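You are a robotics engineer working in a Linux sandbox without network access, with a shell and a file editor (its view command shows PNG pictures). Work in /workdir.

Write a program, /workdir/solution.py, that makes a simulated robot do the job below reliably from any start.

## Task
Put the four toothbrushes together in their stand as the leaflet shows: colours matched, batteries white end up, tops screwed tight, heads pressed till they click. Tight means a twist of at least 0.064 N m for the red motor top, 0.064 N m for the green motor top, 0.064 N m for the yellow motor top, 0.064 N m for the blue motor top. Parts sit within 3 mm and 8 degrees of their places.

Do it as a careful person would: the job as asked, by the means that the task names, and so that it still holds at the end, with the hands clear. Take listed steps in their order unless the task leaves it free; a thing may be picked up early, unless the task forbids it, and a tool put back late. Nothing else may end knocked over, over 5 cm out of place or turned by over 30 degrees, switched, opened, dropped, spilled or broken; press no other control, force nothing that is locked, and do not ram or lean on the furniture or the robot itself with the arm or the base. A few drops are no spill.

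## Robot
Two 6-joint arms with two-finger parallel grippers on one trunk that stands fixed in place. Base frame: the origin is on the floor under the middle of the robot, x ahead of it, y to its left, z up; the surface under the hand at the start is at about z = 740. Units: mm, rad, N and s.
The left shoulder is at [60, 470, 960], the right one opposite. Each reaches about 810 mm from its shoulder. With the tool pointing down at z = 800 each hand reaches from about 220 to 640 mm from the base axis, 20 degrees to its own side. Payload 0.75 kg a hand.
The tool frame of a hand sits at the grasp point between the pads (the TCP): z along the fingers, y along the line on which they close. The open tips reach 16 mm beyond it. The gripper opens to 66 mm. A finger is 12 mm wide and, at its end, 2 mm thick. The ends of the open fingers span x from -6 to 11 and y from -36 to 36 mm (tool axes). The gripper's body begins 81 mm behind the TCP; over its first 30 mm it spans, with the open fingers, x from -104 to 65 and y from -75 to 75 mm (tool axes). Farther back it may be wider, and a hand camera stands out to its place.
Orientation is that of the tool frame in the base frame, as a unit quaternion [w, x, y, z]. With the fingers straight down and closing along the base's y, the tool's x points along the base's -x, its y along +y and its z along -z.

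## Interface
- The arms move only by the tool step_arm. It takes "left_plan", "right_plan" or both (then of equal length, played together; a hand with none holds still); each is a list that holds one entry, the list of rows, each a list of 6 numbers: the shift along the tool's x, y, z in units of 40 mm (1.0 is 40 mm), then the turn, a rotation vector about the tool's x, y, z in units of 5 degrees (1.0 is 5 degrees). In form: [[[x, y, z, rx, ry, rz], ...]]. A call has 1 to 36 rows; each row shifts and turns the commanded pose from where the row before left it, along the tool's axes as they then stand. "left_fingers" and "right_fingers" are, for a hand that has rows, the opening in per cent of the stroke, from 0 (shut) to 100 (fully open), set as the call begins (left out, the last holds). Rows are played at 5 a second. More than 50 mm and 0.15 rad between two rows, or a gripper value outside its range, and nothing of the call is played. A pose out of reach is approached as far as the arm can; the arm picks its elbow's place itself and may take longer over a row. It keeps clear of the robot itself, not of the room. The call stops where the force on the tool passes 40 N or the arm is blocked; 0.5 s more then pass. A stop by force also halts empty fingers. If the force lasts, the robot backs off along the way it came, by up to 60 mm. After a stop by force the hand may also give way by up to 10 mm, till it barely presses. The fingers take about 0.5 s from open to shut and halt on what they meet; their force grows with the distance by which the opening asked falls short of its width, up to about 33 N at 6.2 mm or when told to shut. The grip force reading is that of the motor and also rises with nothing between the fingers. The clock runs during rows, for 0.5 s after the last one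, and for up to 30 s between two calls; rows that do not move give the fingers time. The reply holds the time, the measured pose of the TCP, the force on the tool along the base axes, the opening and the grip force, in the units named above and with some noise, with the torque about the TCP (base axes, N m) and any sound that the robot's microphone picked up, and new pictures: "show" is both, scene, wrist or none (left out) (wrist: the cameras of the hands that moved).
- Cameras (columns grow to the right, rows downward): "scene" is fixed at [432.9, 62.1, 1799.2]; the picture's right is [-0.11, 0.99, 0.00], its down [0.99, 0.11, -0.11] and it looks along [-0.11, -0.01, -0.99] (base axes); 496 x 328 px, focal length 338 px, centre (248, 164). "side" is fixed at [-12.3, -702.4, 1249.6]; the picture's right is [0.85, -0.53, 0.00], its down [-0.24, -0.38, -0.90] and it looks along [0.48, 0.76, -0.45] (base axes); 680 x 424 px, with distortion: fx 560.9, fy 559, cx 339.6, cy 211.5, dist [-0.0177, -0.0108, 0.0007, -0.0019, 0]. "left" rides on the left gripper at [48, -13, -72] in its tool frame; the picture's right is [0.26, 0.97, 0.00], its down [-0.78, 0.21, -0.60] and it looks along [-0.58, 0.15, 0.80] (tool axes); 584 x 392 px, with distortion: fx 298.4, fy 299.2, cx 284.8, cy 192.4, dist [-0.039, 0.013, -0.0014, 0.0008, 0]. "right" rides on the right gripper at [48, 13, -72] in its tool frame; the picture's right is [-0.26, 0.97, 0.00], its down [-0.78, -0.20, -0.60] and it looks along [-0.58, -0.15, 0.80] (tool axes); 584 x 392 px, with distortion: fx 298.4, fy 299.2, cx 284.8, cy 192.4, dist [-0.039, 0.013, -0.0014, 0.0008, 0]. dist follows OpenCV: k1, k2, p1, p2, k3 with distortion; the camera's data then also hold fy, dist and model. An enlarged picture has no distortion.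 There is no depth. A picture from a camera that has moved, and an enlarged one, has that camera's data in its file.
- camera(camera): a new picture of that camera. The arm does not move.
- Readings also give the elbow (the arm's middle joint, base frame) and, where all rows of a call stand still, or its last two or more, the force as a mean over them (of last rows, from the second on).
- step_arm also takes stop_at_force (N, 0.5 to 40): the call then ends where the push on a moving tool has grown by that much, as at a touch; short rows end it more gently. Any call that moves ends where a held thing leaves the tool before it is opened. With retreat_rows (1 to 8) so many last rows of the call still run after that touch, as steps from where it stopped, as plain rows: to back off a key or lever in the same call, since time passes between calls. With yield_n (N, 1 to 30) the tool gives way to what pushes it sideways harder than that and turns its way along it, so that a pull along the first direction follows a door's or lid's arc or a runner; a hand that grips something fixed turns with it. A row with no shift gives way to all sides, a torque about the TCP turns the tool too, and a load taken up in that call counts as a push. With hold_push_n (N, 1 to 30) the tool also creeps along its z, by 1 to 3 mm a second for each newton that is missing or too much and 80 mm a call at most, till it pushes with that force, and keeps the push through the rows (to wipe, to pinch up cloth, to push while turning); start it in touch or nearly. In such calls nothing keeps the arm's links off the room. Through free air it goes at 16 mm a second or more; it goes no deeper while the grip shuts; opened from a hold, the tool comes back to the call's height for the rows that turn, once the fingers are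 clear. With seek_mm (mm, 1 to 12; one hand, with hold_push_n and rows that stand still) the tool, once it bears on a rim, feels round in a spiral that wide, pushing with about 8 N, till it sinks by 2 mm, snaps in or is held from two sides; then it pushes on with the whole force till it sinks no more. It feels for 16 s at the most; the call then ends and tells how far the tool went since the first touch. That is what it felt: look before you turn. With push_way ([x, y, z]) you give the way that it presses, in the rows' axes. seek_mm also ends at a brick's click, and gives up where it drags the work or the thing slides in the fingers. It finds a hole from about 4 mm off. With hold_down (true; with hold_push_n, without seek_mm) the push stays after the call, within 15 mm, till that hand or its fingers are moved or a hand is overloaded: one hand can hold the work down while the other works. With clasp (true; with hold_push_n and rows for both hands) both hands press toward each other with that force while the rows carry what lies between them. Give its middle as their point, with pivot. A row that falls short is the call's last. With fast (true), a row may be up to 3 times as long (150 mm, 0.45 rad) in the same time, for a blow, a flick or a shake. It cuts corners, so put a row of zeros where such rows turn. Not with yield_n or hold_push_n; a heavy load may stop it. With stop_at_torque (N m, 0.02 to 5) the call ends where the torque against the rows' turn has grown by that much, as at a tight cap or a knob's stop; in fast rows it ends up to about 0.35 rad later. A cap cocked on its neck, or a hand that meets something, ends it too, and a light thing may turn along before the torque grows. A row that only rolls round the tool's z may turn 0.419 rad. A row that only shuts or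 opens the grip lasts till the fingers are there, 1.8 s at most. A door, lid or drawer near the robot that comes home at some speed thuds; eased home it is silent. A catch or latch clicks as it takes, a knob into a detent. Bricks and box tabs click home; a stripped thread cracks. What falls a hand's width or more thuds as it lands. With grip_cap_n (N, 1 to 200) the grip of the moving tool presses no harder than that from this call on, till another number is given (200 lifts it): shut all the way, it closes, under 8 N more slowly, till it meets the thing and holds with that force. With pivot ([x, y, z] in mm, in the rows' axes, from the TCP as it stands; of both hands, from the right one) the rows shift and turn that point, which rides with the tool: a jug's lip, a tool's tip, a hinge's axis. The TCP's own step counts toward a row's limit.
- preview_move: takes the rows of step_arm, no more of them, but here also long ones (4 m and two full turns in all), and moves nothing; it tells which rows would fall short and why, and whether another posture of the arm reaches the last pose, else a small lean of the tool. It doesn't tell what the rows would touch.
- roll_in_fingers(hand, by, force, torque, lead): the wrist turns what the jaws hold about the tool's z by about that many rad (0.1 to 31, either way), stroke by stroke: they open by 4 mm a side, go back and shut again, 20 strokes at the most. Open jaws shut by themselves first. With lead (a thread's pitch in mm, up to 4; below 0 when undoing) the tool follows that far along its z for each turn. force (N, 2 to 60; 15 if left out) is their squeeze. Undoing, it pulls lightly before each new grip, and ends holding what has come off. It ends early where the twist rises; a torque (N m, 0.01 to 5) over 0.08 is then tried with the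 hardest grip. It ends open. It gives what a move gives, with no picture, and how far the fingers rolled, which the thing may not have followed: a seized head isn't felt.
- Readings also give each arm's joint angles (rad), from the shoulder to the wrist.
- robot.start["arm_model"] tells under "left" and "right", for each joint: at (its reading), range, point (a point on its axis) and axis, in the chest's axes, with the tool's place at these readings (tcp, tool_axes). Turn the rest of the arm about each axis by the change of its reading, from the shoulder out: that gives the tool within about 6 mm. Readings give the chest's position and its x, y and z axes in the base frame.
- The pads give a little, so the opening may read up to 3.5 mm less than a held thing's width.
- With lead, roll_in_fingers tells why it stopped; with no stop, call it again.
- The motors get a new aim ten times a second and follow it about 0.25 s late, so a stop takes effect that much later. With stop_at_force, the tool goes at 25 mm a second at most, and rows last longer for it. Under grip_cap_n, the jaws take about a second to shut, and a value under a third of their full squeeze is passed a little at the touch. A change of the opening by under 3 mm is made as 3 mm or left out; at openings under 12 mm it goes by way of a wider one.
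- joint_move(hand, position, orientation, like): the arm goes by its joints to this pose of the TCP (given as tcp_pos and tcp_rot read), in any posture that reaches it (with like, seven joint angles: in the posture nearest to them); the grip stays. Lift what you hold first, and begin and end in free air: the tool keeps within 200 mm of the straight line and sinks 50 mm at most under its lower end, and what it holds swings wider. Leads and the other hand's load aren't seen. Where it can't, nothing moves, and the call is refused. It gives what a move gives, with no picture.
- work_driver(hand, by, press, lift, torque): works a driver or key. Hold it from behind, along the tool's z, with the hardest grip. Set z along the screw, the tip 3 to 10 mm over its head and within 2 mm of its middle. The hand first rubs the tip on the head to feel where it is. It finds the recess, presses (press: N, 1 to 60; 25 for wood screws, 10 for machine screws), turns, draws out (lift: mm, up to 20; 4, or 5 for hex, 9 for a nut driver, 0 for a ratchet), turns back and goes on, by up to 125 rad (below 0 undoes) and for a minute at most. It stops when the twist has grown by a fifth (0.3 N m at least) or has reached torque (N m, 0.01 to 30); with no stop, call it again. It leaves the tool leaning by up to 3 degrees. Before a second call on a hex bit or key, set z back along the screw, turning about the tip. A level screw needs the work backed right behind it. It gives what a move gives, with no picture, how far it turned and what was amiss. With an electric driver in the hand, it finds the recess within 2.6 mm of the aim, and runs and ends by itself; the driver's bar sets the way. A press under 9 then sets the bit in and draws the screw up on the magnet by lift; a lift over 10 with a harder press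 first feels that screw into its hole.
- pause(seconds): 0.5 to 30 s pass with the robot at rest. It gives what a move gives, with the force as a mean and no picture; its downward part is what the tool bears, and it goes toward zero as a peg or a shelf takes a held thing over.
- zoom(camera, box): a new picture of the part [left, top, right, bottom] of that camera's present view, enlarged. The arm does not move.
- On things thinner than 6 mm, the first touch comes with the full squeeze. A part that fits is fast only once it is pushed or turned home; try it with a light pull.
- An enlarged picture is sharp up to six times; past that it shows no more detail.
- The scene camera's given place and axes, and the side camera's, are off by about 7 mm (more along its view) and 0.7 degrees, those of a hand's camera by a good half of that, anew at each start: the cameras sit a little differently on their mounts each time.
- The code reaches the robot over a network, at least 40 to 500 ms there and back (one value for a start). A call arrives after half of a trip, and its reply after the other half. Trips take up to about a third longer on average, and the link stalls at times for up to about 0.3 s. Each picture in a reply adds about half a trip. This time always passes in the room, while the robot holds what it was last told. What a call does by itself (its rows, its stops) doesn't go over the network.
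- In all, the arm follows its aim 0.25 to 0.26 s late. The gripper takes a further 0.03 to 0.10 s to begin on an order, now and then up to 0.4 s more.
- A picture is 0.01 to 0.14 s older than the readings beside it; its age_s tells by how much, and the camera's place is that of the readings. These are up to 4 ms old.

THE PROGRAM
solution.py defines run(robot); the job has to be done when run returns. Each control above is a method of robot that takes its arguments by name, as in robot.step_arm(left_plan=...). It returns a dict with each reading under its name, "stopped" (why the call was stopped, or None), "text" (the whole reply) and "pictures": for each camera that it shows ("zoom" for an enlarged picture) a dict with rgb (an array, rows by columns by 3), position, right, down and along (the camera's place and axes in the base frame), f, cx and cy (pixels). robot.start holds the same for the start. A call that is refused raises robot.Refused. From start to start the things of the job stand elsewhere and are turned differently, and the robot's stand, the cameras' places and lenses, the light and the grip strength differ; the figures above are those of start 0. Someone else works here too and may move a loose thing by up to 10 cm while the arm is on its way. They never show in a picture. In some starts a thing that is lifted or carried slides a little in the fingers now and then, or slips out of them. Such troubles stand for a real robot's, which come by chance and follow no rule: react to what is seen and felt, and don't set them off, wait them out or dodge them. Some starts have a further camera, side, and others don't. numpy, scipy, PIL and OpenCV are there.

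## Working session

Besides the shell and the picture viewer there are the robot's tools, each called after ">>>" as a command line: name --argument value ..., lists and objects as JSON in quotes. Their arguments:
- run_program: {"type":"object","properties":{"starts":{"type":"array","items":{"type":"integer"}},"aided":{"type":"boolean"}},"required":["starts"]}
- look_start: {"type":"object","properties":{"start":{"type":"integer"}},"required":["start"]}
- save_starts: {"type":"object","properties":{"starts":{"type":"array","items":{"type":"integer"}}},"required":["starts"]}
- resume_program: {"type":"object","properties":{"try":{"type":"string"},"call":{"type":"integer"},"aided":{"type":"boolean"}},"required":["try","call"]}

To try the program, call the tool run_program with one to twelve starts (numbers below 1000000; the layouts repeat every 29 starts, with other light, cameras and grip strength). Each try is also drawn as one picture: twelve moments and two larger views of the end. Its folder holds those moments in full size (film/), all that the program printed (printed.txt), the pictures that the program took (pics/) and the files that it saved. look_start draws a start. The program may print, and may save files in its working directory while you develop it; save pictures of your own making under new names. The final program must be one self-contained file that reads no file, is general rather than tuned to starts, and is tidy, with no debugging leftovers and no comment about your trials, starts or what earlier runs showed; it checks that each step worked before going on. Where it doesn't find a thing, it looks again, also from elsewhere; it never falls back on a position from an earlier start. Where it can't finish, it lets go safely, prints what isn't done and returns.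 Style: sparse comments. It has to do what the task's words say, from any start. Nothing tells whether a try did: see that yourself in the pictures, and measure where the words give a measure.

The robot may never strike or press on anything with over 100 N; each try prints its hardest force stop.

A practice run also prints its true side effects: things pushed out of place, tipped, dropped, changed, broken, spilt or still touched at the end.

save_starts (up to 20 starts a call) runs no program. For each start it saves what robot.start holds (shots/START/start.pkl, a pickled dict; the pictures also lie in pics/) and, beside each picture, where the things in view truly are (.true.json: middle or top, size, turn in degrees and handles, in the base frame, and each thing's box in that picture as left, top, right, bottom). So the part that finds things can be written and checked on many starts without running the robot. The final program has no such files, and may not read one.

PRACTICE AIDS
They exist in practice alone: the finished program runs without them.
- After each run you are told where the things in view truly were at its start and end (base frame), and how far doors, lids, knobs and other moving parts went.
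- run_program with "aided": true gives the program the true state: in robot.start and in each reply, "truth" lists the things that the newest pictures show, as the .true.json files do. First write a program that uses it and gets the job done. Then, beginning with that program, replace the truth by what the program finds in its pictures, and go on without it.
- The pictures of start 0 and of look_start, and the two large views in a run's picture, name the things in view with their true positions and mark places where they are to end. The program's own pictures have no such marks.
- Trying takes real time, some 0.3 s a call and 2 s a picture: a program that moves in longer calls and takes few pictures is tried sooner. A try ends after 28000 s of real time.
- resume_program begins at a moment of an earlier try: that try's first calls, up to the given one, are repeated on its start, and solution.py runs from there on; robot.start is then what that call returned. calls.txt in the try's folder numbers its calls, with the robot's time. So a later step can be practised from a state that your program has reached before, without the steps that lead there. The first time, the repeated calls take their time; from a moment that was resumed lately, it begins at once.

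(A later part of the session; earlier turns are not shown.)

>>> run_program --starts '[5]' --aided true

```text
start 5: the program crashed; ended at 121 s after 43 calls; force stops 0; side effects: none; picture: runs/026_start5/film.png
truly, at the start (base frame, mm): red brush handle middle [455.0, 293.0, 790.0], turned -90.0 degrees; purple battery middle [390.0, 351.0, 775.0], turned 71.0 degrees; red name ring middle [329.0, 187.0, 754.0], turned 79.0 degrees; green brush handle middle [584.0, 336.0, 780.0], turned 56.0 degrees; purple battery middle [355.0, 275.0, 775.0], turned -173.0 degrees; green name ring middle [290.0, 342.0, 744.0], turned 89.0 degrees; yellow brush handle middle [568.0, -181.0, 780.0], turned -109.0 degrees; purple battery middle [338.0, -2.0, 775.0], turned -130.0 degrees; yellow name ring middle [413.0, -185.0, 754.0], turned -3.0 degrees; blue brush handle middle [594.0, -229.0, 780.0], turned 161.0 degrees; purple battery middle [421.0, -230.0, 775.0], turned 78.0 degrees; blue name ring middle [398.0, -278.0, 744.0], turned -32.0 degrees; red motor top middle [486.0, 422.0, 753.0], turned 89.0 degrees; white brush head middle [513.0, 233.0, 784.0], turned -90.0 degrees; green motor top middle [455.0, 233.0, 790.0], turned -90.0 degrees; white brush head middle [513.0, 293.0, 784.0], turned -90.0 degrees
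truly, at the end (base frame, mm): red brush handle middle [455.0, 293.0, 790.0], turned -90.0 degrees; purple battery middle [390.0, 351.0, 775.0], turned 71.0 degrees; red name ring middle [329.0, 187.0, 754.0], turned 79.0 degrees; green brush handle middle [584.0, 336.0, 780.0], turned 56.0 degrees; purple battery middle [355.0, 275.0, 775.0], turned -173.0 degrees; green name ring middle [290.0, 342.0, 744.0], turned 89.0 degrees; yellow brush handle middle [568.0, -181.0, 780.0], turned -109.0 degrees; purple battery middle [338.0, -2.0, 775.0], turned -130.0 degrees; yellow name ring middle [413.0, -185.0, 754.0], turned -3.0 degrees; blue brush handle middle [594.0, -229.0, 780.0], turned 161.0 degrees; purple battery middle [421.0, -230.0, 775.0], turned 78.0 degrees; blue name ring middle [398.0, -278.0, 744.0], turned -32.0 degrees; red motor top middle [486.0, 422.0, 753.0], turned 89.0 degrees; white brush head middle [513.0, 233.0, 784.0], turned -90.0 degrees; green motor top middle [455.0, 233.0, 790.0], turned -90.0 degrees; white brush head middle [513.0, 293.0, 784.0], turned -90.0 degrees
Traceback (most recent call last):
  File "solution.py", line 2013, in run
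    try: _run(robot)
         ~~~~^^^^^^^
  File "solution.py", line 1918, in run
    job.assemble()
    ~~~~~~~~~~~~^^
  File "solution.py", line 1893, in assemble
    if self.hardship(kind, brush) > 12:
       ~~~~~~~~~~~~~^^^^^^^^^^^^^
  File "solution.py", line 1884, in hardship
    return Planner(self.world, self.arms, self.choose(kind, brush)).plan(self.upright(brush, RELEASE[kind])).cost
                                          ~~~~~~~~~~~^^^^^^^^^^^^^
  File "solution.py", line 1839, in choose
    self.survey()
    ~~~~~~~~~~~^^
  File "solution.py", line 1959, in g
    if after: after(self,r,s,*a,**k)
              ~~~~~^^^^^^^^^^^^^^^^^
  File "solution.py", line 1990, in <lambda>
    _wrap(Job,'survey',lambda s:say('survey'),lambda s,r,_:(shares(),say('found',len(s.world.parts),'of',len(s.loose),*[f'{p}{p.middle.round().astype(int)}t{tilt(p)}' for p in s.world.parts]),rec('world',world=s.world)))
                                                                                                                                                                                                ~~~^^^^^^^^^^^^^^^^^^^^^^^
  File "solution.py", line 1933, in rec
    def rec(kind,**d): _pk.dump(dict(kind=kind,n=NCALL[0],**d),_logf); _logf.flush()
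                       ~~~~~~~~^^^^^^^^^^^^^^^^^^^^^^^^^^^^^^^^^^^^^^
_pickle.PicklingError: Can't pickle <class '<run_path>.World'>: import of module '<run_path>' failed
```

```bash
cd /workdir && ls && cat build.py && cat dev/log.py && cat runs/026_start5/log.txt | cut -c1-220 | head -120; wc -l src/*.py
```

```text
build.py
dev
mont.py
pics
runs
shots
solution.py
src
start0
tab.py
tmp
import glob,sys
src=''.join(open(f).read() for f in sorted(glob.glob('/workdir/src/*.py')))
open('/workdir/dev/sol.py','w').write(src)
if len(sys.argv)>1:
    extra=''.join('\n'+open('/workdir/dev/'+a).read() for a in sys.argv[1:] if a!='final')
    open('/workdir/solution.py','w').write(src+extra)
import pickle as _pk, os as _os, time as _time, sys as _sys, builtins as _bi, traceback as _tb
np.set_printoptions(precision=1,suppress=True,linewidth=220)
START=int(_os.getcwd().split('start')[-1].split('_')[0])
_logf=open('log.pkl','wb'); _txt=open('log.txt','w'); NCALL=[0]; _t0=_time.time(); NOW=[0]; LAST={}; DEPTH=[0]; JOB=[None]; TRUTH={}
def rec(kind,**d): _pk.dump(dict(kind=kind,n=NCALL[0],**d),_logf); _logf.flush()
def _f(x):
    if isinstance(x,(float,np.floating)): return f'{x:.2f}'
    if isinstance(x,Arm): return x.side
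    return str(x)
def say(*a): _bi.print(f'[{NCALL[0]} {NOW[0]:.0f}s]'+' '*DEPTH[0],*map(_f,a),file=_txt,flush=True)
def print(*a): say('PRINT',*a); _bi.print(f'[{NCALL[0]}]',*a)
_call=Link.call
def _logged(self,control,**kw):
    r=_call(self,control,**kw); NCALL[0]+=1; NOW[0]=r.get('time_s',NOW[0])
    f=sorted(_os.listdir('pics'),key=lambda n:(int(n.split('_')[0]),n))[-1] if r['pictures'] else None
    for p in r['pictures'].values(): p['file']=LAST['file']='pics/'+f
    rec('call',name=control,kw=kw,r={k:v for k,v in r.items() if k!='pictures'},file=f,wall=_time.time()-_t0)
    for t in r.get('truth') or []: TRUTH[t['name']]=t
    LAST['truth']=r.get('truth') or LAST.get('truth',[])
    extra=[x[:150] for x in r['text'].split('\n') if not x.startswith(('left_','right_','time_s','chest','left joints','right joints','pictures','truth'))]
    if control not in('zoom','camera') and extra: say('>',extra)
    return r
Link.call=_logged
def _wrap(cls,name,before=None,after=None):
    f=getattr(cls,name)
    def g(self,*a,**k):
        s=before(self,*a,**k) if before else None; DEPTH[0]+=1
        try: r=f(self,*a,**k)
        except Trouble as e: say('!!',name,e); raise
        finally: DEPTH[0]-=1
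        if after: after(self,r,s,*a,**k)
        return r
    setattr(cls,name,g)
_vi=View.__init__
def _view_init(self,picture,gains): _vi(self,picture,gains); self.file=picture.get('file')
View.__init__=_view_init
def keep(tag,v,parts,**k):
    rec('fit',tag=tag,file=v.file,T=v.T,gains=v.gains,hidden=np.packbits(v.hidden>0),parts=[copy(p) for p in parts if p is not None and p.solids],**k)
def _hv(self,v,pred,arm,*a,**k):
    d=twist(pred,v.T,arm.T[:3,3]); LAST['view']=v
    rec('view',file=v.file,side=arm.side,T=v.T,pred=pred,located=v.located,gains=v.gains,tool=arm.T,read=arm.read,width=arm.reading('gripper_width'),camera=arm.camera,fix=arm.fix)
    say('view',v.file[5:-4],'innov' if v.located else 'unlocated',*([d[:3],'nudge',arm.nudge] if v.located else []))
_wrap(Eyes,'hand_view',lambda s,arm,*a,**k:arm.camera_at(arm.read)[0],_hv)
_wrap(Eyes,'enlarge',None,lambda s,r,*a,**k:LAST.update(close=r))
_fit=fit_part
def fit_part(part,*a,**k):
    r=_fit(part,*a,**k); LAST.setdefault('shares',[]).append(round(float(r),2)); return r
def shares(): return LAST.pop('shares',[])
def tilt(p): return round(angle(p.axis,UP)/DEG)
def gdesc(G): return round(np.arctan2(-G[2,0],-G[2,2])/DEG)
def near_truth(p):
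    c=[t for t in LAST.get('truth',[]) if p.kind in t['name'] and (p.kind in('battery','head') or p.colour in t['name'])]
    if not c: return ''
    t=min(c,key=lambda t:norm(t['centre']-p.middle)); return f"TRUE {t['centre']} t{t['tilt']} y{t['yaw']}"
def snapshot(job):
    d={k:v for k,v in job.__dict__.items()}; link=job.link; rb,rd=link.robot,link.readings; link.robot=link.readings=None
    _pk.dump(d,open(f'state_{NCALL[0]}.pkl','wb')); link.robot,link.readings=rb,rd
def _mount(s,kind,brush,*a): say('=== MOUNT',kind,brush); snapshot(s)
_wrap(Job,'mount',_mount)
for _n in('run_down','tighten'): _wrap(Job,_n,lambda s,b,n=_n:(say('===',n,b),snapshot(s)))
for _n in('let_go','put_away','set_down','insert'): _wrap(Job,_n,lambda s,*a,n=_n,**k:say(n))
_wrap(Job,'survey',lambda s:say('survey'),lambda s,r,_:(shares(),say('found',len(s.world.parts),'of',len(s.loose),*[f'{p}{p.middle.round().astype(int)}t{tilt(p)}' for p in s.world.parts]),rec('world',world=s.world)))
_wrap(Planner,'plan',None,lambda s,m,*a:say('plan',s.part,m.arm,'cost',m.cost,'take',gdesc(m.take),'give',gdesc(m.give),'open',m.opening,'tip s',apply(m.take,16*UP)[2],'' if m.final else f'STAGE {m.goal[:3,3]} {m.goal[:3,2]}'))
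_wrap(Job,'measure',lambda s,arm,p,v:(p.middle,shares()),lambda s,r,o,arm,p,v:(say('measure',p,r,'moved',p.middle-o[0],'tilt',tilt(p),'nudge',arm.nudge,shares()[:8],near_truth(p)),keep('measure',LAST['close'],[p],truth=near_truth(p))))
_wrap(Job,'refind',None,lambda s,r,_,p,v,rad,*a:say('refind',p,r,p.middle) if rad>50 else None)
_wrap(Job,'see_held',lambda s,arm,c,*a:(arm.hold,shares(),keep('held0',c,[arm.held])),lambda s,r,o,arm,c,*a:(say('held','foot',arm.hold[:3,3]-o[0][:3,3],'turn',log_rot(arm.hold[:3,:3]@o[0][:3,:3].T)/DEG,shares()),keep('held',c,[arm.held])))
_wrap(Job,'see_brush',lambda s,arm,b,c:shares(),lambda s,r,o,arm,b,c:(say('brush off',b.point(14)-b.foot-14*UP,'lean',b.axis[:2]/DEG,'nudge',arm.nudge,shares()),keep('brush',c,[b,arm.held])) if b.solids else None)
_wrap(Job,'inspect',lambda s,*a:shares(),lambda s,r,o,arm,b,kind:(say('inspect',kind,r and r.point(0)-b.foot-SEAT[kind]*UP,r and log_rot(r.T[:3,:3])/DEG,shares(),r and near_truth(r)),keep('inspect',LAST['close'],[r])))
_wrap(Job,'top_height',lambda s,*a:shares(),lambda s,r,o,h,t:(say('top z',r,shares(),near_truth(t)),keep('topz',LAST['close'],[t])))
_wrap(Arm,'settle',lambda s,T,*a,**k:(NCALL[0],twist(s.T,T,s.T[:3,3])[:3]),lambda s,r,o,T,*a,**k:say('settle',o[1],'->',twist(s.T,T,s.T[:3,3])[:3],'miss',r,'n',NCALL[0]-o[0]))
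def _bd(s,r,T,force,path=(),**k):
    say('bear',force,k.get('seek_mm',''),'moved',s.T[:3,3]-T[:3,3],*(['foot',s.held.point(0)-FLOOR*UP] if s.held else []),'F',s.reading('wrist_force'),'Tq',s.reading('wrist_torque'))
_wrap(Arm,'bear_down',lambda s,*a,**k:s.T,_bd)
_wrap(Arm,'press',lambda s,f:s.T,lambda s,r,T,f:say('press',r,s.T[:3,3]-T[:3,3]))
_wrap(Arm,'close',None,lambda s,r,*a:say('closed',s.reading('gripper_width'),s.reading('grip_force')))
_ps=plan_hold
def plan_hold(*a):
    h,G,s=_ps(*a); say('hold',h,gdesc(G),G[2,3],'turn',gdesc(s.poses[0]),s.sweep/DEG,s.cost); return h,G,s
_run=run; _init=Job.__init__; RESUME=_os.environ.get('X') or (open('/workdir/tmp/resume.txt').read().split() if _os.path.exists('/workdir/tmp/resume.txt') else None)
def run(robot):
    if robot.start['time_s']>0:
        def init(self,robot):
            self.__dict__.update(_pk.load(open(RESUME[0],'rb'))); self.link.robot,self.link.readings=robot,robot.start; NCALL[0]=int(RESUME[0].split('_')[-1][:-4])
        Job.__init__=init; Job.calibrate=lambda s:None
    try: _run(robot)
    except Exception: say(_tb.format_exc()); raise
    finally: say('END wall',_time.time()-_t0,'cpu',_time.process_time())
[10 12s] view 011_left innov [ 2.  -0.8  1. ] nudge [-0. -0.  0.]
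[11 16s] view 013_left innov [ 0.9 -1.2  1. ] nudge [-0. -0. -0.]
[12 21s] view 014_left innov [ 1.  -1.5  0.8] nudge [ 0.  -0.1  0.2]
[13 24s] view 016_left innov [1.7 0.6 0.3] nudge [0.5 0.2 0.1]
[14 30s] view 017_left innov [ 0.9  0.9 -0.5] nudge [ 0.2  0.2 -0.3]
[15 36s] view 019_left innov [-0.3 -0.1  0.3] nudge [-0.1 -0.   0.2]
[17 46s] view 023_right innov [ 4.5 -8.3 -1.5] nudge [ 0. -0.  0.]
[18 49s] view 025_right innov [0.7 3.6 1.7] nudge [0. 0. 0.]
[19 54s] view 026_right innov [ 0.1  0.7 -0.5] nudge [ 0.   0.  -0.4]
[20 57s] view 028_right innov [ 1.8 -1.5 -0.1] nudge [ 0.7 -0.2 -0.2]
[21 63s] view 029_right innov [2.  0.  0.3] nudge [ 0.4 -0.1  0. ]
[22 69s] view 031_right innov [-0.4  0.2 -0.8] nudge [-0.1  0.1 -0.5]
[22 69s] survey
[23 72s]  view 033_right innov [-0.2 -0.2 -1. ] nudge [-0.2 -0.1 -0.7]
[24 75s]  view 034_right innov [-0.7  0.9 -0. ] nudge [-0.6  0.6 -0.1]
[25 80s]  view 036_right innov [0.3 0.4 0.3] nudge [0.2 0.2 0.2]
[26 83s]  view 037_right innov [-0.7  0.5  0.7] nudge [-0.3  0.4  0.5]
[27 86s]  view 039_right innov [-0.   1.   0.6] nudge [-0.   0.7  0.4]
[28 90s]  view 040_right unlocated
[30 98s]  view 043_left innov [ 0.5  1.6 -0.7] nudge [ 0.2  0.6 -0.4]
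[31 101s]  view 045_left innov [-0.5 -0.3 -0.2] nudge [-0.4 -0.2 -0.2]
[32 105s]  view 046_left innov [ 0.4  0.3 -0.4] nudge [ 0.3  0.1 -0.3]
[33 109s]  view 048_left innov [ 0.6 -2.2 -1.8] nudge [ 0.4 -1.7 -1.5]
[34 112s]  view 049_left innov [ 0.5 -1.2  0.8] nudge [ 0.3 -0.4  0.7]
[35 115s]  view 051_left unlocated
[43 118s] found 20 of 20 blue top[ 464 -119  790]t0 yellow top[ 472 -230  763]t90 green top[460 230 790]t0 red top[491 420 754]t88 blue handle[ 608 -230  780]t0 yellow handle[ 579 -182  780]t0 green handle[592 334 780]t0
[43 118s] Traceback (most recent call last):
  File "solution.py", line 2013, in run
    try: _run(robot)
         ~~~~^^^^^^^
  File "solution.py", line 1918, in run
    job.assemble()
    ~~~~~~~~~~~~^^
  File "solution.py", line 1893, in assemble
    if self.hardship(kind, brush) > 12:
       ~~~~~~~~~~~~~^^^^^^^^^^^^^
  File "solution.py", line 1884, in hardship
    return Planner(self.world, self.arms, self.choose(kind, brush)).plan(self.upright(brush, RELEASE[kind])).cost
                                          ~~~~~~~~~~~^^^^^^^^^^^^^
  File "solution.py", line 1839, in choose
    self.survey()
    ~~~~~~~~~~~^^
  File "solution.py", line 1959, in g
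    if after: after(self,r,s,*a,**k)
              ~~~~~^^^^^^^^^^^^^^^^^
  File "solution.py", line 1990, in <lambda>
    _wrap(Job,'survey',lambda s:say('survey'),lambda s,r,_:(shares(),say('found',len(s.world.parts),'of',len(s.loose),*[f'{p}{p.middle.round().astype(int)}t{tilt(p)}' for p in s.world.parts]),rec('world',world=s.world)))
                                                                                                                                                                                                ~~~^^^^^^^^^^^^^^^^^^^^^^^
  File "solution.py", line 1933, in rec
    def rec(kind,**d): _pk.dump(dict(kind=kind,n=NCALL[0],**d),_logf); _logf.flush()
                       ~~~~~~~~^^^^^^^^^^^^^^^^^^^^^^^^^^^^^^^^^^^^^^
_pickle.PicklingError: Can't pickle <class '<run_path>.World'>: import of module '<run_path>' failed

[43 118s] END wall 105.00 cpu 15.11
  120 src/10_geometry.py
  174 src/20_vision.py
  206 src/30_parts.py
  126 src/35_stand.py
   33 src/38_hand.py
  289 src/40_arm.py
   77 src/45_eyes.py
  168 src/50_finding.py
  206 src/55_plans.py
  276 src/60_handling.py
  252 src/70_job.py
 1927 total
```

```bash
cd /workdir && cat src/60_handling.py src/70_job.py
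```

```text
# ---------------------------------------------------------------- moving about and handling parts

PARK = np.array([0, -0.8, 2, 0, 1.5, 0])
# changes of shoulder and elbow that take the hand up and in
RAISES = [np.array([0, -a, b, 0, 0, 0]) for a, b in
          ((0.04, 0), (0.12, 0), (0.2, 0), (0.3, 0.15), (0.42, 0.15), (0.6, 0.4))]
# views in the stand's axes for the left arm: x, y, distance, heading, tilt, roll
CALIBRATION = [(0, 60, 330, 40, 20, -40), (0, 90, 260, 45, 15, -95), (0, 60, 260, 45, 10, 15),
               (0, 60, 260, -20, 45, 20), (0, 30, 260, 70, 35, -40), (0, -30, 280, 30, 50, -30),
               (0, 30, 220, 0, 25, -80), (0, -40, 240, 40, 15, 30)]
SURVEY = [(-140, -20, 310, 80, 15, 0), (-80, 60, 320, 45, 0, 0), (-150, 250, 300, -50, 5, 0),
          (-60, 270, 320, 0, -5, 0), (110, 280, 320, 35, 15, 0), (110, 280, 340, -20, 20, 0)]
LOOSE = ([(kind, colour) for kind in ('top', 'handle') for colour in COLOURS] + [('battery', 'purple')] * 4
         + [('head', 'cyan')] * 4 + [('ring', colour) for colour in COLOURS])


class Hands:
    """Both arms, their eyes and what they know of the table."""

    def __init__(self, robot):
        self.link = Link(robot)
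        self.arms = [Arm(self.link, side) for side in ('left', 'right')]
        self.eyes = Eyes(self.link)
        self.world, self.loose, self.stale, self.surveys = None, list(LOOSE), True, 0

    def other(self, arm):
        return self.arms[arm is self.arms[0]]

    def room(self, arm, poses, opening=0, skip=()):
        other = self.other(arm)
        return self.world.room(np.array(poses), arm.balls(opening), [arm.held, *skip],
                               placed(other.T, other.balls()))

    def swing(self, arm, q, **options):
        """Go to a posture over everything that is in the way."""
        arm.correct(-arm.nudge)
        best = (np.inf,)
        for i, j in sorted(np.ndindex(len(RAISES), len(RAISES)), key=sum):
            stops = [arm.q, arm.q + RAISES[i], q + RAISES[j], q][i == 0:]
            stops[0] = arm.q
            path = [p for a, b in zip(stops, stops[1:]) for p in arm.swing(b, a)]
            fine = np.linspace([arm.q] + path[:-1], path, 3)[1:].swapaxes(0, 1).reshape(-1, 6)
            poses = np.array([arm.T] + [arm.tool(p) for p in fine])
            room = self.room(arm, poses, options.get('opening', 0))
            gone = np.r_[0, np.cumsum(norm(np.diff(poses[:, :3, 3], axis=0)))]
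            lack = (np.min([room[0] + 0.2 * gone, room[-1] + 0.2 * (gone[-1] - gone)], 0).clip(None, 22) - room).max()
            if lack < best[0] - 1 and ((arm.low < fine) & (fine < arm.high + 0.05))[:, 1:3].all():
                best = (lack, path, room.min() - min(room[0], room[-1], 2))
            if lack < 2:
                break
        if len(best) == 1 or best[2] < 0:
            raise Trouble('no free way was found')
        return arm.follow(best[1], **options)

    def travel(self, arm, T, alone=True, **options):
        q = arm.solve(T, 0.01)
        if q is None:
            raise Trouble('a pose is out of reach')
        if alone:
            self.park(self.other(arm))
        return self.swing(arm, q, **options)

    def park(self, arm):
        if np.abs(arm.q - PARK).max() > 0.15:
            self.swing(arm, PARK)

    def withdraw(self, arm, skip=(), distance=45, prefer=UP):
        """Back out along the straight way that leaves the most room."""
        ways = [prefer, UP, -arm.T[:3, 2], *unit(UP + circle(0, 0.4, count=8)[0]), *unit(UP + circle(0, 1, count=8)[0])]
        rooms = [self.room(arm, shifted(arm.T, np.outer([0.15, 0.3, 0.5, 0.75, 1], way) * distance), skip=skip)
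                 .clip(None, 6).mean() + 1.5 * way @ prefer for way in ways]
        for k in np.argsort(rooms)[::-1]:
            path = arm.straight(shifted(arm.T, distance * ways[k]), 12)
            if path:
                return arm.follow(path)

    def view(self, arm, reply):
        return self.eyes.hand_view(arm, reply['pictures'][arm.side], self.world.things())

    def tour(self, arm, stations, turn=0):
        views = []
        for x, y, distance, heading, tilt, roll in stations:
            R = tool_axes(arm.sign * (heading + turn) * DEG, tilt * DEG) @ rot_z(-arm.sign * roll * DEG)
            T = arm.aim(apply(self.world.stand.T, [x, -arm.sign * y, DECK - 8]), distance, R)
            if arm.solve(T) is not None and T[2, 3] > FLOOR + 120:
                try:
                    views.append(self.view(arm, self.travel(arm, T, opening=STROKE, rest=2, show='wrist')))
                except Trouble:
                    continue
        return views

    def calibrate(self):
        for arm in self.arms:
            arm.follow(arm.swing(PARK))
        self.scene_views()
        self.world = World(self.eyes.stand)
        for arm in self.arms:
            for turn in (0, 15, -15):
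                if len(arm.sightings) < 6:
                    self.tour(arm, CALIBRATION, turn)
            if len(arm.sightings) < 6:
                raise Trouble(f'the {arm.side} hand does not see the stand')

    def scene_views(self):
        for name in ['scene', 'scene'] + ['side'] * ('side' in self.eyes.gains):
            try:
                return self.eyes.fixed_views(name)
            except Trouble:
                continue
        if self.world is None:
            raise Trouble('the stand is not to be seen')
        return []

    def survey(self):
        """Find all loose parts afresh, each time from somewhat other places."""
        world, turn = self.world, (0, 18, -18)[self.surveys % 3]
        views = [view for arm in self.arms[::-1] for view in self.tour(arm, SURVEY, turn)]
        for arm in self.arms:
            self.park(arm)
        views += self.scene_views()
        world.leaflet, world.cloths = world.leaflet or Leaflet(views, world.stand), Cloths(views)
        spots = grid((200, 780), (-520, 620), 4)
        spots = spots[world.cloths.distance(spots + TABLE * UP) > 8]
        world.parts, self.stale, self.surveys = [], False, self.surveys + 1
        for kind, colour in self.loose:
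            part, _ = search(kind, colour, views, spots, world.stand, world.things(), [world.leaflet])
            if part:
                part.T = shifted(part.T, -world.stand.distance(part.hull()).min() * UP)
                world.parts.append(part)

    def refind(self, part, view, radius, spacing, least):
        """Seek a part near its last place in one view."""
        found, score = search(part.kind, part.colour, [view], around(part.middle, radius, spacing),
                              self.world.stand, self.world.things(part), guess=part)
        if score > least:
            part.T = found.T
        return score > least

    def audit(self, view, but):
        """Make sure that the loose parts in a view are still where they were."""
        for part in self.world.parts:
            X, normals, names = part.surface()
            own = (names == part.colour) & (apply(part.T, X)[:, 2] > part.middle[2] - 6)
            uv = view.project(apply(part.T, X[own]))
            if part is not but and view.shows(uv, 15).all() and norm(view.eye - part.middle) < 400:
                evidence = Evidence([view], self.world.things(part))
                spots = around(part.T[:3, 3], 6, 3) + part.T[2, 3] * UP
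                shown = evidence.share(part.colour, spots, X[own] @ part.T[:3, :3].T).max()
                seen = view.at(evidence.free[0], uv).mean()
                hides_itself = part.kind == 'battery' and abs(unit(view.eye - part.middle) @ part.axis) > 0.9
                if seen > 0.8 and shown < 0.05 and not hides_itself and not self.refind(part, view, 120, 4, 0.4):
                    self.stale = True
                    raise Trouble(f'the {part} has been moved')

    def measure(self, arm, part, view):
        """Measure a loose part and its neighbours in a hand's view. False if it lies elsewhere."""
        world = self.world
        close = self.eyes.enlarge(arm.side, view, swollen(part.hull(), 13))
        if not self.refind(part, close, 18, 2, 0.3):
            if not self.refind(part, view, 130, 4, 0.3):
                self.stale = True
                raise Trouble(f'the {part} is not where it was')
            return False
        fit_part(part, [close], resting(part, 2, 1.5), (1.5, 0.8, 0.5), world.things())
        sunk = np.clip(-world.stand.distance(part.hull()).min(), -4, 4) * UP
        part.T, view.T = shifted(part.T, sunk), shifted(view.T, sunk)
        arm.correct(sunk)
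        self.audit(view, part)
        for other in world.parts:
            if other is not part and norm(other.middle - part.middle) < 100:
                trial = copy(other)
                if fit_part(trial, [view], resting(trial, 3, 0.3), (5, 3, 1.5, 1), world.things(other)) > 0.55:
                    other.T = trial.T
        return True

    def take(self, part, goal, avoid=()):
        """Pick up a part with a grasp that suits the goal, or a place where the grip can be changed."""
        move = Planner(self.world, self.arms, part, avoid).plan(goal)
        for attempt in range(5):
            arm = move.arm
            view = self.view(arm, self.travel(arm, self.standoff(part, move), opening=move.opening,
                                              rest=2, show='wrist'))
            measured = self.measure(arm, part, view)
            move = Planner(self.world, [arm] if attempt > 1 and measured else self.arms, part, avoid).plan(goal)
            way = twist(arm.T, self.standoff(part, move), arm.T[:3, 3])
            if measured and move.arm is arm and norm(way[:3]) < 35 and norm(way[3:]) < 25 * DEG:
                break
        else:
            raise Trouble(f'no grasp of the {part} was settled on')
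        T = part.T @ move.take
        if norm(way[:3]) > 4 or norm(way[3:]) > 3 * DEG:
            arm.line(backed(self.standoff(part, move), -8), 10, opening=move.opening)
        arm.line(backed(T, 7), 10, opening=move.opening, rest=1)
        arm.settle(backed(T, 7), across=1, along=2.5, way=T[:3, 2], tries=3)
        arm.line(T, 4, rest=1)
        arm.settle(T, across=1.2, along=1.3, tries=3)
        arm.close(WIDTH[part.kind])
        hold = shifted(inv(move.give), apply(inv(arm.T), T[:3, 3]) * [1, 0, 1])
        arm.held, arm.hold = part, hold
        arm.refresh()
        self.withdraw(arm)
        return move

    def standoff(self, part, move):
        T = part.T @ move.take
        proud = 16 - apply(inv(T), part.hull())[:, 2].min()
        for back in np.arange(proud + 26, 0, -8):
            if move.arm.solve(backed(T, back), 0.03) is not None:
                break
        return backed(T, back)

    def see_held(self, arm, close, others=()):
        """Measure how a part sits in the fingers."""
        part = arm.held
        if not arm.grips(WIDTH[part.kind]):
            raise Trouble(f'the {part} has slipped')
        tool, best = close.T @ inv(arm.camera @ close.turn), (0.25, None)
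        for slide, tip in ((0, 0), (-7, 0), (7, 0), (0, -14), (0, 14), (-7, -14), (-7, 14), (0, -28), (0, 28)):
            trial = Part(part.kind, part.colour, tool @ pose(rot_y(tip * DEG)) @ arm.hold @ pose(p=slide * UP))
            prior = certainty([3, 1, 3, 1.5, 6, 1.5], tool[:3, :3])
            share = fit_part(trial, [close], prior, (4, 2.5, 1.5, 0.8, 0.5), others)
            if share > best[0] + 0.03:
                best = (share, trial.T)
            if share > 0.7:
                break
        if best[1] is None:
            raise Trouble(f'the {part} is not seen in the fingers')
        arm.hold = inv(tool) @ best[1]
        arm.refresh()

    def set_down(self, arm, goal, opening):
        part = arm.held
        reply = self.travel(arm, shifted(goal @ inv(arm.hold), 40 * UP), rest=2, show='wrist')
        view = self.view(arm, reply)
        self.audit(view, part)
        self.see_held(arm, self.eyes.enlarge(arm.side, view, swollen(part.hull(), 10)))
        T = goal @ inv(arm.hold)
        arm.line(shifted(T, 25 * UP), 8)
        arm.line(shifted(T, 4 * UP), 8)
        arm.bear_down(1.5, rest=7)
        arm.open(opening)
        part.T = shifted(goal, (part.middle - apply(goal, part.length / 2 * UP)) * [1, 1, 0])
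        self.withdraw(arm, prefer=-arm.T[:3, 2])

    def put_away(self, arm):
        """Set down whatever a hand holds, on the handiest free spot."""
        part, opening = arm.held, WIDTH[arm.held.kind] + 10
        goals = np.array([T @ pose(rot_z(SPINS)) for T in Planner(self.world, [arm], part).rest_poses()])
        goals = goals.reshape(-1, 4, 4)
        cost = self.world.cost(arm, goals @ inv(arm.hold), opening, PLACING, [part])
        if cost.min() == np.inf:
            raise Trouble(f'there is no place for the {part}')
        self.set_down(arm, goals[cost.argmin()], opening)

    def let_go(self):
        """Bring both hands to a safe, empty state, whatever has happened."""
        for arm in sorted(self.arms, key=lambda arm: -arm.T[2, 3]):
            for _ in range(3):
                try:
                    if arm.held and not arm.grips(WIDTH[arm.held.kind]) and arm.reading('gripper_width') < 4:
                        arm.held, self.stale = None, True
                    if not arm.held and arm.opening == 0:
                        arm.open(arm.reading('gripper_width') + 9)
                    if self.room(arm, [arm.T])[0] < 12:
                        self.withdraw(arm, prefer=UP if arm.held else -arm.T[:3, 2])
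                    if arm.held:
                        self.put_away(arm)
                    break
                except Trouble:
                    self.stale = True


def swollen(X, margin):
    return X + margin * unit(X - X.mean(0))


# ---------------------------------------------------------------- the job

class Job(Hands):
    """The steps of the leaflet."""

    def upright(self, brush, height):
        return pose(self.world.stand.T[:3, :3], brush.foot + height * UP)

    def on(self, brush, height):
        """The pose of a part at a height on a brush that may lean a little."""
        return pose(turn_onto(UP, brush.axis) @ self.world.stand.T[:3, :3], brush.point(height))

    def see_brush(self, arm, brush, close):
        """Measure how a brush leans in its hole. Without the stand in sight, it also places the hand."""
        if not brush.solids:
            return
        trial, others = copy(brush), self.world.things(brush)
        loose = 0.3 if close.located else 2.5
        prior = certainty([loose + 0.3, loose + 0.3, loose, 1.5, 1.5, 8])
        arm_of = np.block([[np.eye(3), np.cross(np.eye(3), brush.foot + 14 * UP - brush.middle).T],
                           [np.zeros((3, 3)), np.eye(3)]])
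        if fit_part(trial, [close], arm_of.T @ prior @ arm_of, (5, 3, 1.5, 0.8, 0.5), others) < 0.3:
            raise Trouble(f'the {brush} is not seen')
        off = (brush.foot + 14 * UP - trial.point(14)) * (not close.located)
        brush.T, close.T = shifted(trial.T, off), shifted(close.T, off)
        arm.correct(off)

    def sight(self, arm, brush, reply, height):
        """Measure a brush and the part that the hand holds over it, in one picture."""
        view = self.view(arm, reply)
        X = swollen(np.array([brush.point(height - 45), brush.point(height)]), 5)[:, None] + circle(0, 17)[0]
        X = np.vstack([*X, swollen(arm.held.hull(), 6)] if arm.held else X)
        close = self.eyes.enlarge(arm.side, view, X[view.frames(view.project(X), -20)] if arm.held else X)
        if arm.held:
            self.see_held(arm, close, [brush] if brush.solids else [])
        self.see_brush(arm, brush, close)
        return close

    def height(self, arm, brush):
        return (arm.held.point(0) - brush.point(0)) @ brush.axis

    def insert(self, arm, brush):
        """Bring the held part over its brush and down into it, or onto it."""
        kind = arm.held.kind
        entry, enough = ENTRY[kind], ENTRY[kind] - {'top': 2.2, 'head': 2.5, 'handle': 24}.get(kind, 12)

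        def over(gap):
            return self.on(brush, entry + gap) @ inv(arm.hold)

        clear = max(brush.length - entry, 0)
        self.sight(arm, brush, self.travel(arm, over(clear + 24), rest=2, show='wrist'), entry)
        for attempt in range(5):
            arm.line(over(clear + 14), 6)
            self.sight(arm, brush, arm.line(over(clear + 7), 4, rest=2, show='wrist'), entry)
            arm.line(over(clear + 4), 3, rest=1)
            arm.settle(over(clear + 3), arm.hold[:3, 3], across=0.8 if clear else 0.45, along=2)
            if clear:
                arm.line(over(3.5), 3, rest=1)
                arm.settle(over(3), arm.hold[:3, 3], across=0.45, along=2)
            arm.bear_down(2.5, rest=5 + (entry - SEAT[kind] if kind != 'battery' else 30) // 3)
            if self.height(arm, brush) > enough and (attempt or kind in ('handle', 'top')):
                arm.bear_down(4, rest=3, seek_mm=4 if kind in ('handle', 'top') else 2.5)
            if not arm.grips(WIDTH[kind]):
                raise Trouble(f'the {arm.held} has slipped')
            if self.height(arm, brush) < enough:
                return
            arm.line(shifted(arm.T, (entry + clear + 12 - self.height(arm, brush)) * UP), 5)
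        raise Trouble(f'the {arm.held} does not go in')

    def inspect(self, arm, brush, kind):
        """Look at a brush from aside. Gives the newest part on it as it is seen, or None."""
        target = brush.point(SEAT[kind] + LENGTH[kind] * 0.6)
        R = tool_axes(np.arange(-90, 91, 15) * DEG, np.array([[10], [20], [30], [45]]) * DEG).reshape(-1, 3, 3)
        T = np.array([arm.aim(target, distance, axes) for axes in R for distance in (165, 200)])
        way = np.abs(arm.solve_all(T)[0] - arm.q).max(-1)
        cost = self.world.cost(arm, T, 45, [(0, 0), (0, -15)]) + way + np.abs(T[:, 0, 1]) * 2
        view = self.view(arm, self.travel(arm, T[cost.argmin()], opening=45, rest=2, show='wrist'))
        part = Part(kind, brush.colour if kind not in ('battery', 'head') else dict(LOOSE)[kind],
                    self.on(brush, SEAT[kind]))
        close = self.eyes.enlarge(arm.side, view, swollen(np.vstack([part.hull(), brush.point(SEAT[kind] - 25)]), 14))
        part.covered, best = FLOOR + (ENTRY[kind] + 1 if kind in ('handle', 'battery') else 0), (0.3, None)
        for lift in (0, 6, 12):
            trial = copy(part)
            trial.T = shifted(part.T, lift * UP)
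            share = fit_part(trial, [close], certainty([1.5, 1.5, 2, 1.5, 1.5, 15]), (4, 2.5, 1.5, 0.8, 0.5),
                             self.world.things(brush))
            best = max(best, (share - lift / 100, trial), key=lambda fit: fit[0])
        return best[1]

    def turn_top(self, brush, stroke, force, alone=True):
        """Take the top of a brush and turn it clockwise, one stroke each time that this is resumed."""
        arm, opening = stroke.arm, WIDTH['top'] + 10
        first = pose(p=brush.foot) @ stroke.poses[0]
        self.sight(arm, brush, self.travel(arm, backed(first, 60), alone, opening=opening, rest=2, show='wrist'),
                   SEAT['top'] + 45)
        poses = pose(turn_onto(UP, brush.axis), brush.point(0)) @ stroke.poses
        path = list(arm.solve_all(poses)[0])
        arm.line(backed(poses[0], 2), 10, rest=1)
        while True:
            arm.settle(poses[0], across=1.5, along=4, tries=3)
            arm.close(WIDTH['top'], force)
            arm.bear_down(3, thinned(path, arm.q - path[0]))
            arm.open(opening)
            yield stroke.sweep
            arm.follow(thinned(path[::-1]), rest=1)

    def run_down(self, brush):
        """Screw a top down with one hand; at the end the handle turns along."""
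        stroke = min((plan_stroke(self.world, arm, brush) for arm in self.arms), key=by_cost)
        if stroke.poses is None:
            return
        turned = 0
        for sweep in self.turn_top(brush, stroke, 200):
            turned += sweep
            if turned > 5.5 * np.pi:
                break
        self.withdraw(stroke.arm, distance=55, prefer=-stroke.arm.T[:3, 2])

    def tighten(self, brush):
        """Hold the handle and turn the top till it sinks no more and the fingers slip on it."""
        holder, hold, stroke = plan_hold(self.world, self.arms, brush)
        reply = self.travel(holder, backed(pose(p=brush.foot) @ hold, 55), opening=WIDTH['handle'] + 8,
                            rest=2, show='wrist')
        self.sight(holder, brush, reply, SEAT['top'] + 25)
        T = pose(turn_onto(UP, brush.axis), brush.point(0)) @ hold
        holder.line(backed(T, 22), 10, rest=1)
        holder.settle(backed(T, 22), across=1.2, along=3, way=T[:3, 2], tries=3)
        holder.line(T, 8, rest=1)
        holder.settle(T, across=1, along=2.5, way=T[:3, 2], tries=3)
        holder.close(WIDTH['handle'])
        top = Part('top', brush.colour, self.on(brush, SEAT['top']))
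        before, turned, total = self.top_height(holder, top), 0, 0
        for sweep in self.turn_top(brush, stroke, 15, alone=False):
            turned, total = turned + sweep, total + sweep
            if turned > 80 * DEG:
                now = self.top_height(holder, top)
                tight = before - now < 0.4 * PITCH * turned / (2 * np.pi) and holder.grips(WIDTH['handle'])
                before, turned = now, 0
                if tight or total > 10 * np.pi:
                    break
        self.withdraw(stroke.arm, distance=55, prefer=-stroke.arm.T[:3, 2])
        self.park(stroke.arm)
        holder.open(WIDTH['handle'] + 8)
        self.withdraw(holder, distance=55, prefer=-holder.T[:3, 2])
        if not tight or now > FLOOR + SEAT['top'] + 3.5:
            raise Trouble(f'the {top} is not tight')

    def top_height(self, holder, top):
        """The height of the top's foot as the hand that holds the handle sees it."""
        holder.refresh()
        picture = self.link.call('camera', camera=holder.side)['pictures'][holder.side]
        view = self.eyes.plain_view(holder, picture)
        close = self.eyes.enlarge(holder.side, view, swollen(top.hull()[:64], 10))
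        if fit_part(top, [close], certainty([1, 1, 4, 0.5, 0.5, 1]), (6, 3, 1.5, 0.8, 0.5)) < 0.25:
            raise Trouble(f'the {top} is not seen')
        return top.point(0)[2]

    def choose(self, kind, brush):
        """The loose part that goes on a brush next."""
        for _ in range(3):
            if self.stale:
                self.survey()
            parts = [p for p in self.world.parts if p.kind == kind and p.colour not in set(COLOURS) - {brush.colour}]
            if parts:
                side = np.sign(brush.foot[1] - self.world.stand.T[1, 3])
                return max(parts, key=lambda part: side * part.middle[1])
            self.stale = True
        raise Trouble(f'no {kind} for the {brush} is to be found')

    def mount(self, kind, brush, avoid):
        """Put the next part on a brush, and see that it is there."""
        part = self.choose(kind, brush)
        for _ in range(4):
            move = self.take(part, self.upright(brush, RELEASE[kind]), avoid)
            if move.final:
                break
            self.set_down(move.arm, move.goal, move.opening)
        else:
            raise Trouble(f'no grip on the {part} suits its place')
        arm = move.arm
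        avoid.append(move.take)
        self.insert(arm, brush)
        if kind == 'head':
            arm.press(range(8, 33, 4))
        arm.open(move.opening)
        self.withdraw(arm, distance=40)
        seen = self.inspect(arm, brush, kind)
        if seen is None or not -3 < seen.point(0)[2] - FLOOR - SEAT[kind] < (8.5 if kind == 'top' else 2.5):
            self.stale = seen is None
            part.T = part.T if seen is None else seen.T
            raise Trouble(f'the {part} is not in its place')
        self.world.parts.remove(part)
        self.loose.remove((part.kind, part.colour))
        brush.add(kind)

    def attempt(self, step, *arguments, tries=6):
        for count in range(tries):
            try:
                return step(*arguments)
            except Trouble as trouble:
                print(f'Trying again: {trouble}.' if count + 1 < tries else f'Giving up: {trouble}.')
                self.let_go()
        raise Trouble('a step failed every time')

    def hardship(self, kind, brush):
        try:
            return Planner(self.world, self.arms, self.choose(kind, brush)).plan(self.upright(brush, RELEASE[kind])).cost
        except Trouble:
            return np.inf

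    def assemble(self):
        brushes = [self.world.brushes[self.world.stand.colours[k]] for k in (0, 3, 2, 1)]
        for kind in SEAT:
            while waiting := [brush for brush in brushes if kind not in brush.kinds]:
                brush = waiting[0]
                if self.hardship(kind, brush) > 12:
                    brush = min(waiting, key=lambda brush: self.hardship(kind, brush))
                self.attempt(self.mount, kind, brush, [])
                if kind == 'top':
                    self.attempt(self.run_down, brush)
                    self.attempt(self.tighten, brush)
                    brush.tight = True

    def report(self):
        for brush in self.world.brushes.values() if self.world else ():
            missing = [kind for kind in SEAT if kind not in brush.kinds] + ['tightening'] * (not brush.tight)
            if missing:
                print(f'Not done on the {brush}: {", ".join(missing)}.')


def thinned(path, offset=0):
    """A path with as few rows as its turns allow."""
    step = 4 if np.abs(np.diff(path, axis=0))[:, :5].max() < 0.01 else 1
    return [q + offset for q in path[step:-1:step] + path[-1:]]


def run(robot):
    job = Job(robot)
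    try:
        job.calibrate()
        job.assemble()
        print('All four toothbrushes are put together.')
    except Trouble as trouble:
        print(f'Stopped: {trouble}.')
        job.report()
    for arm in job.arms if job.world else ():
        try:
            job.park(arm)
        except Trouble as trouble:
            print(f'The {arm.side} arm stays where it is: {trouble}.')
```

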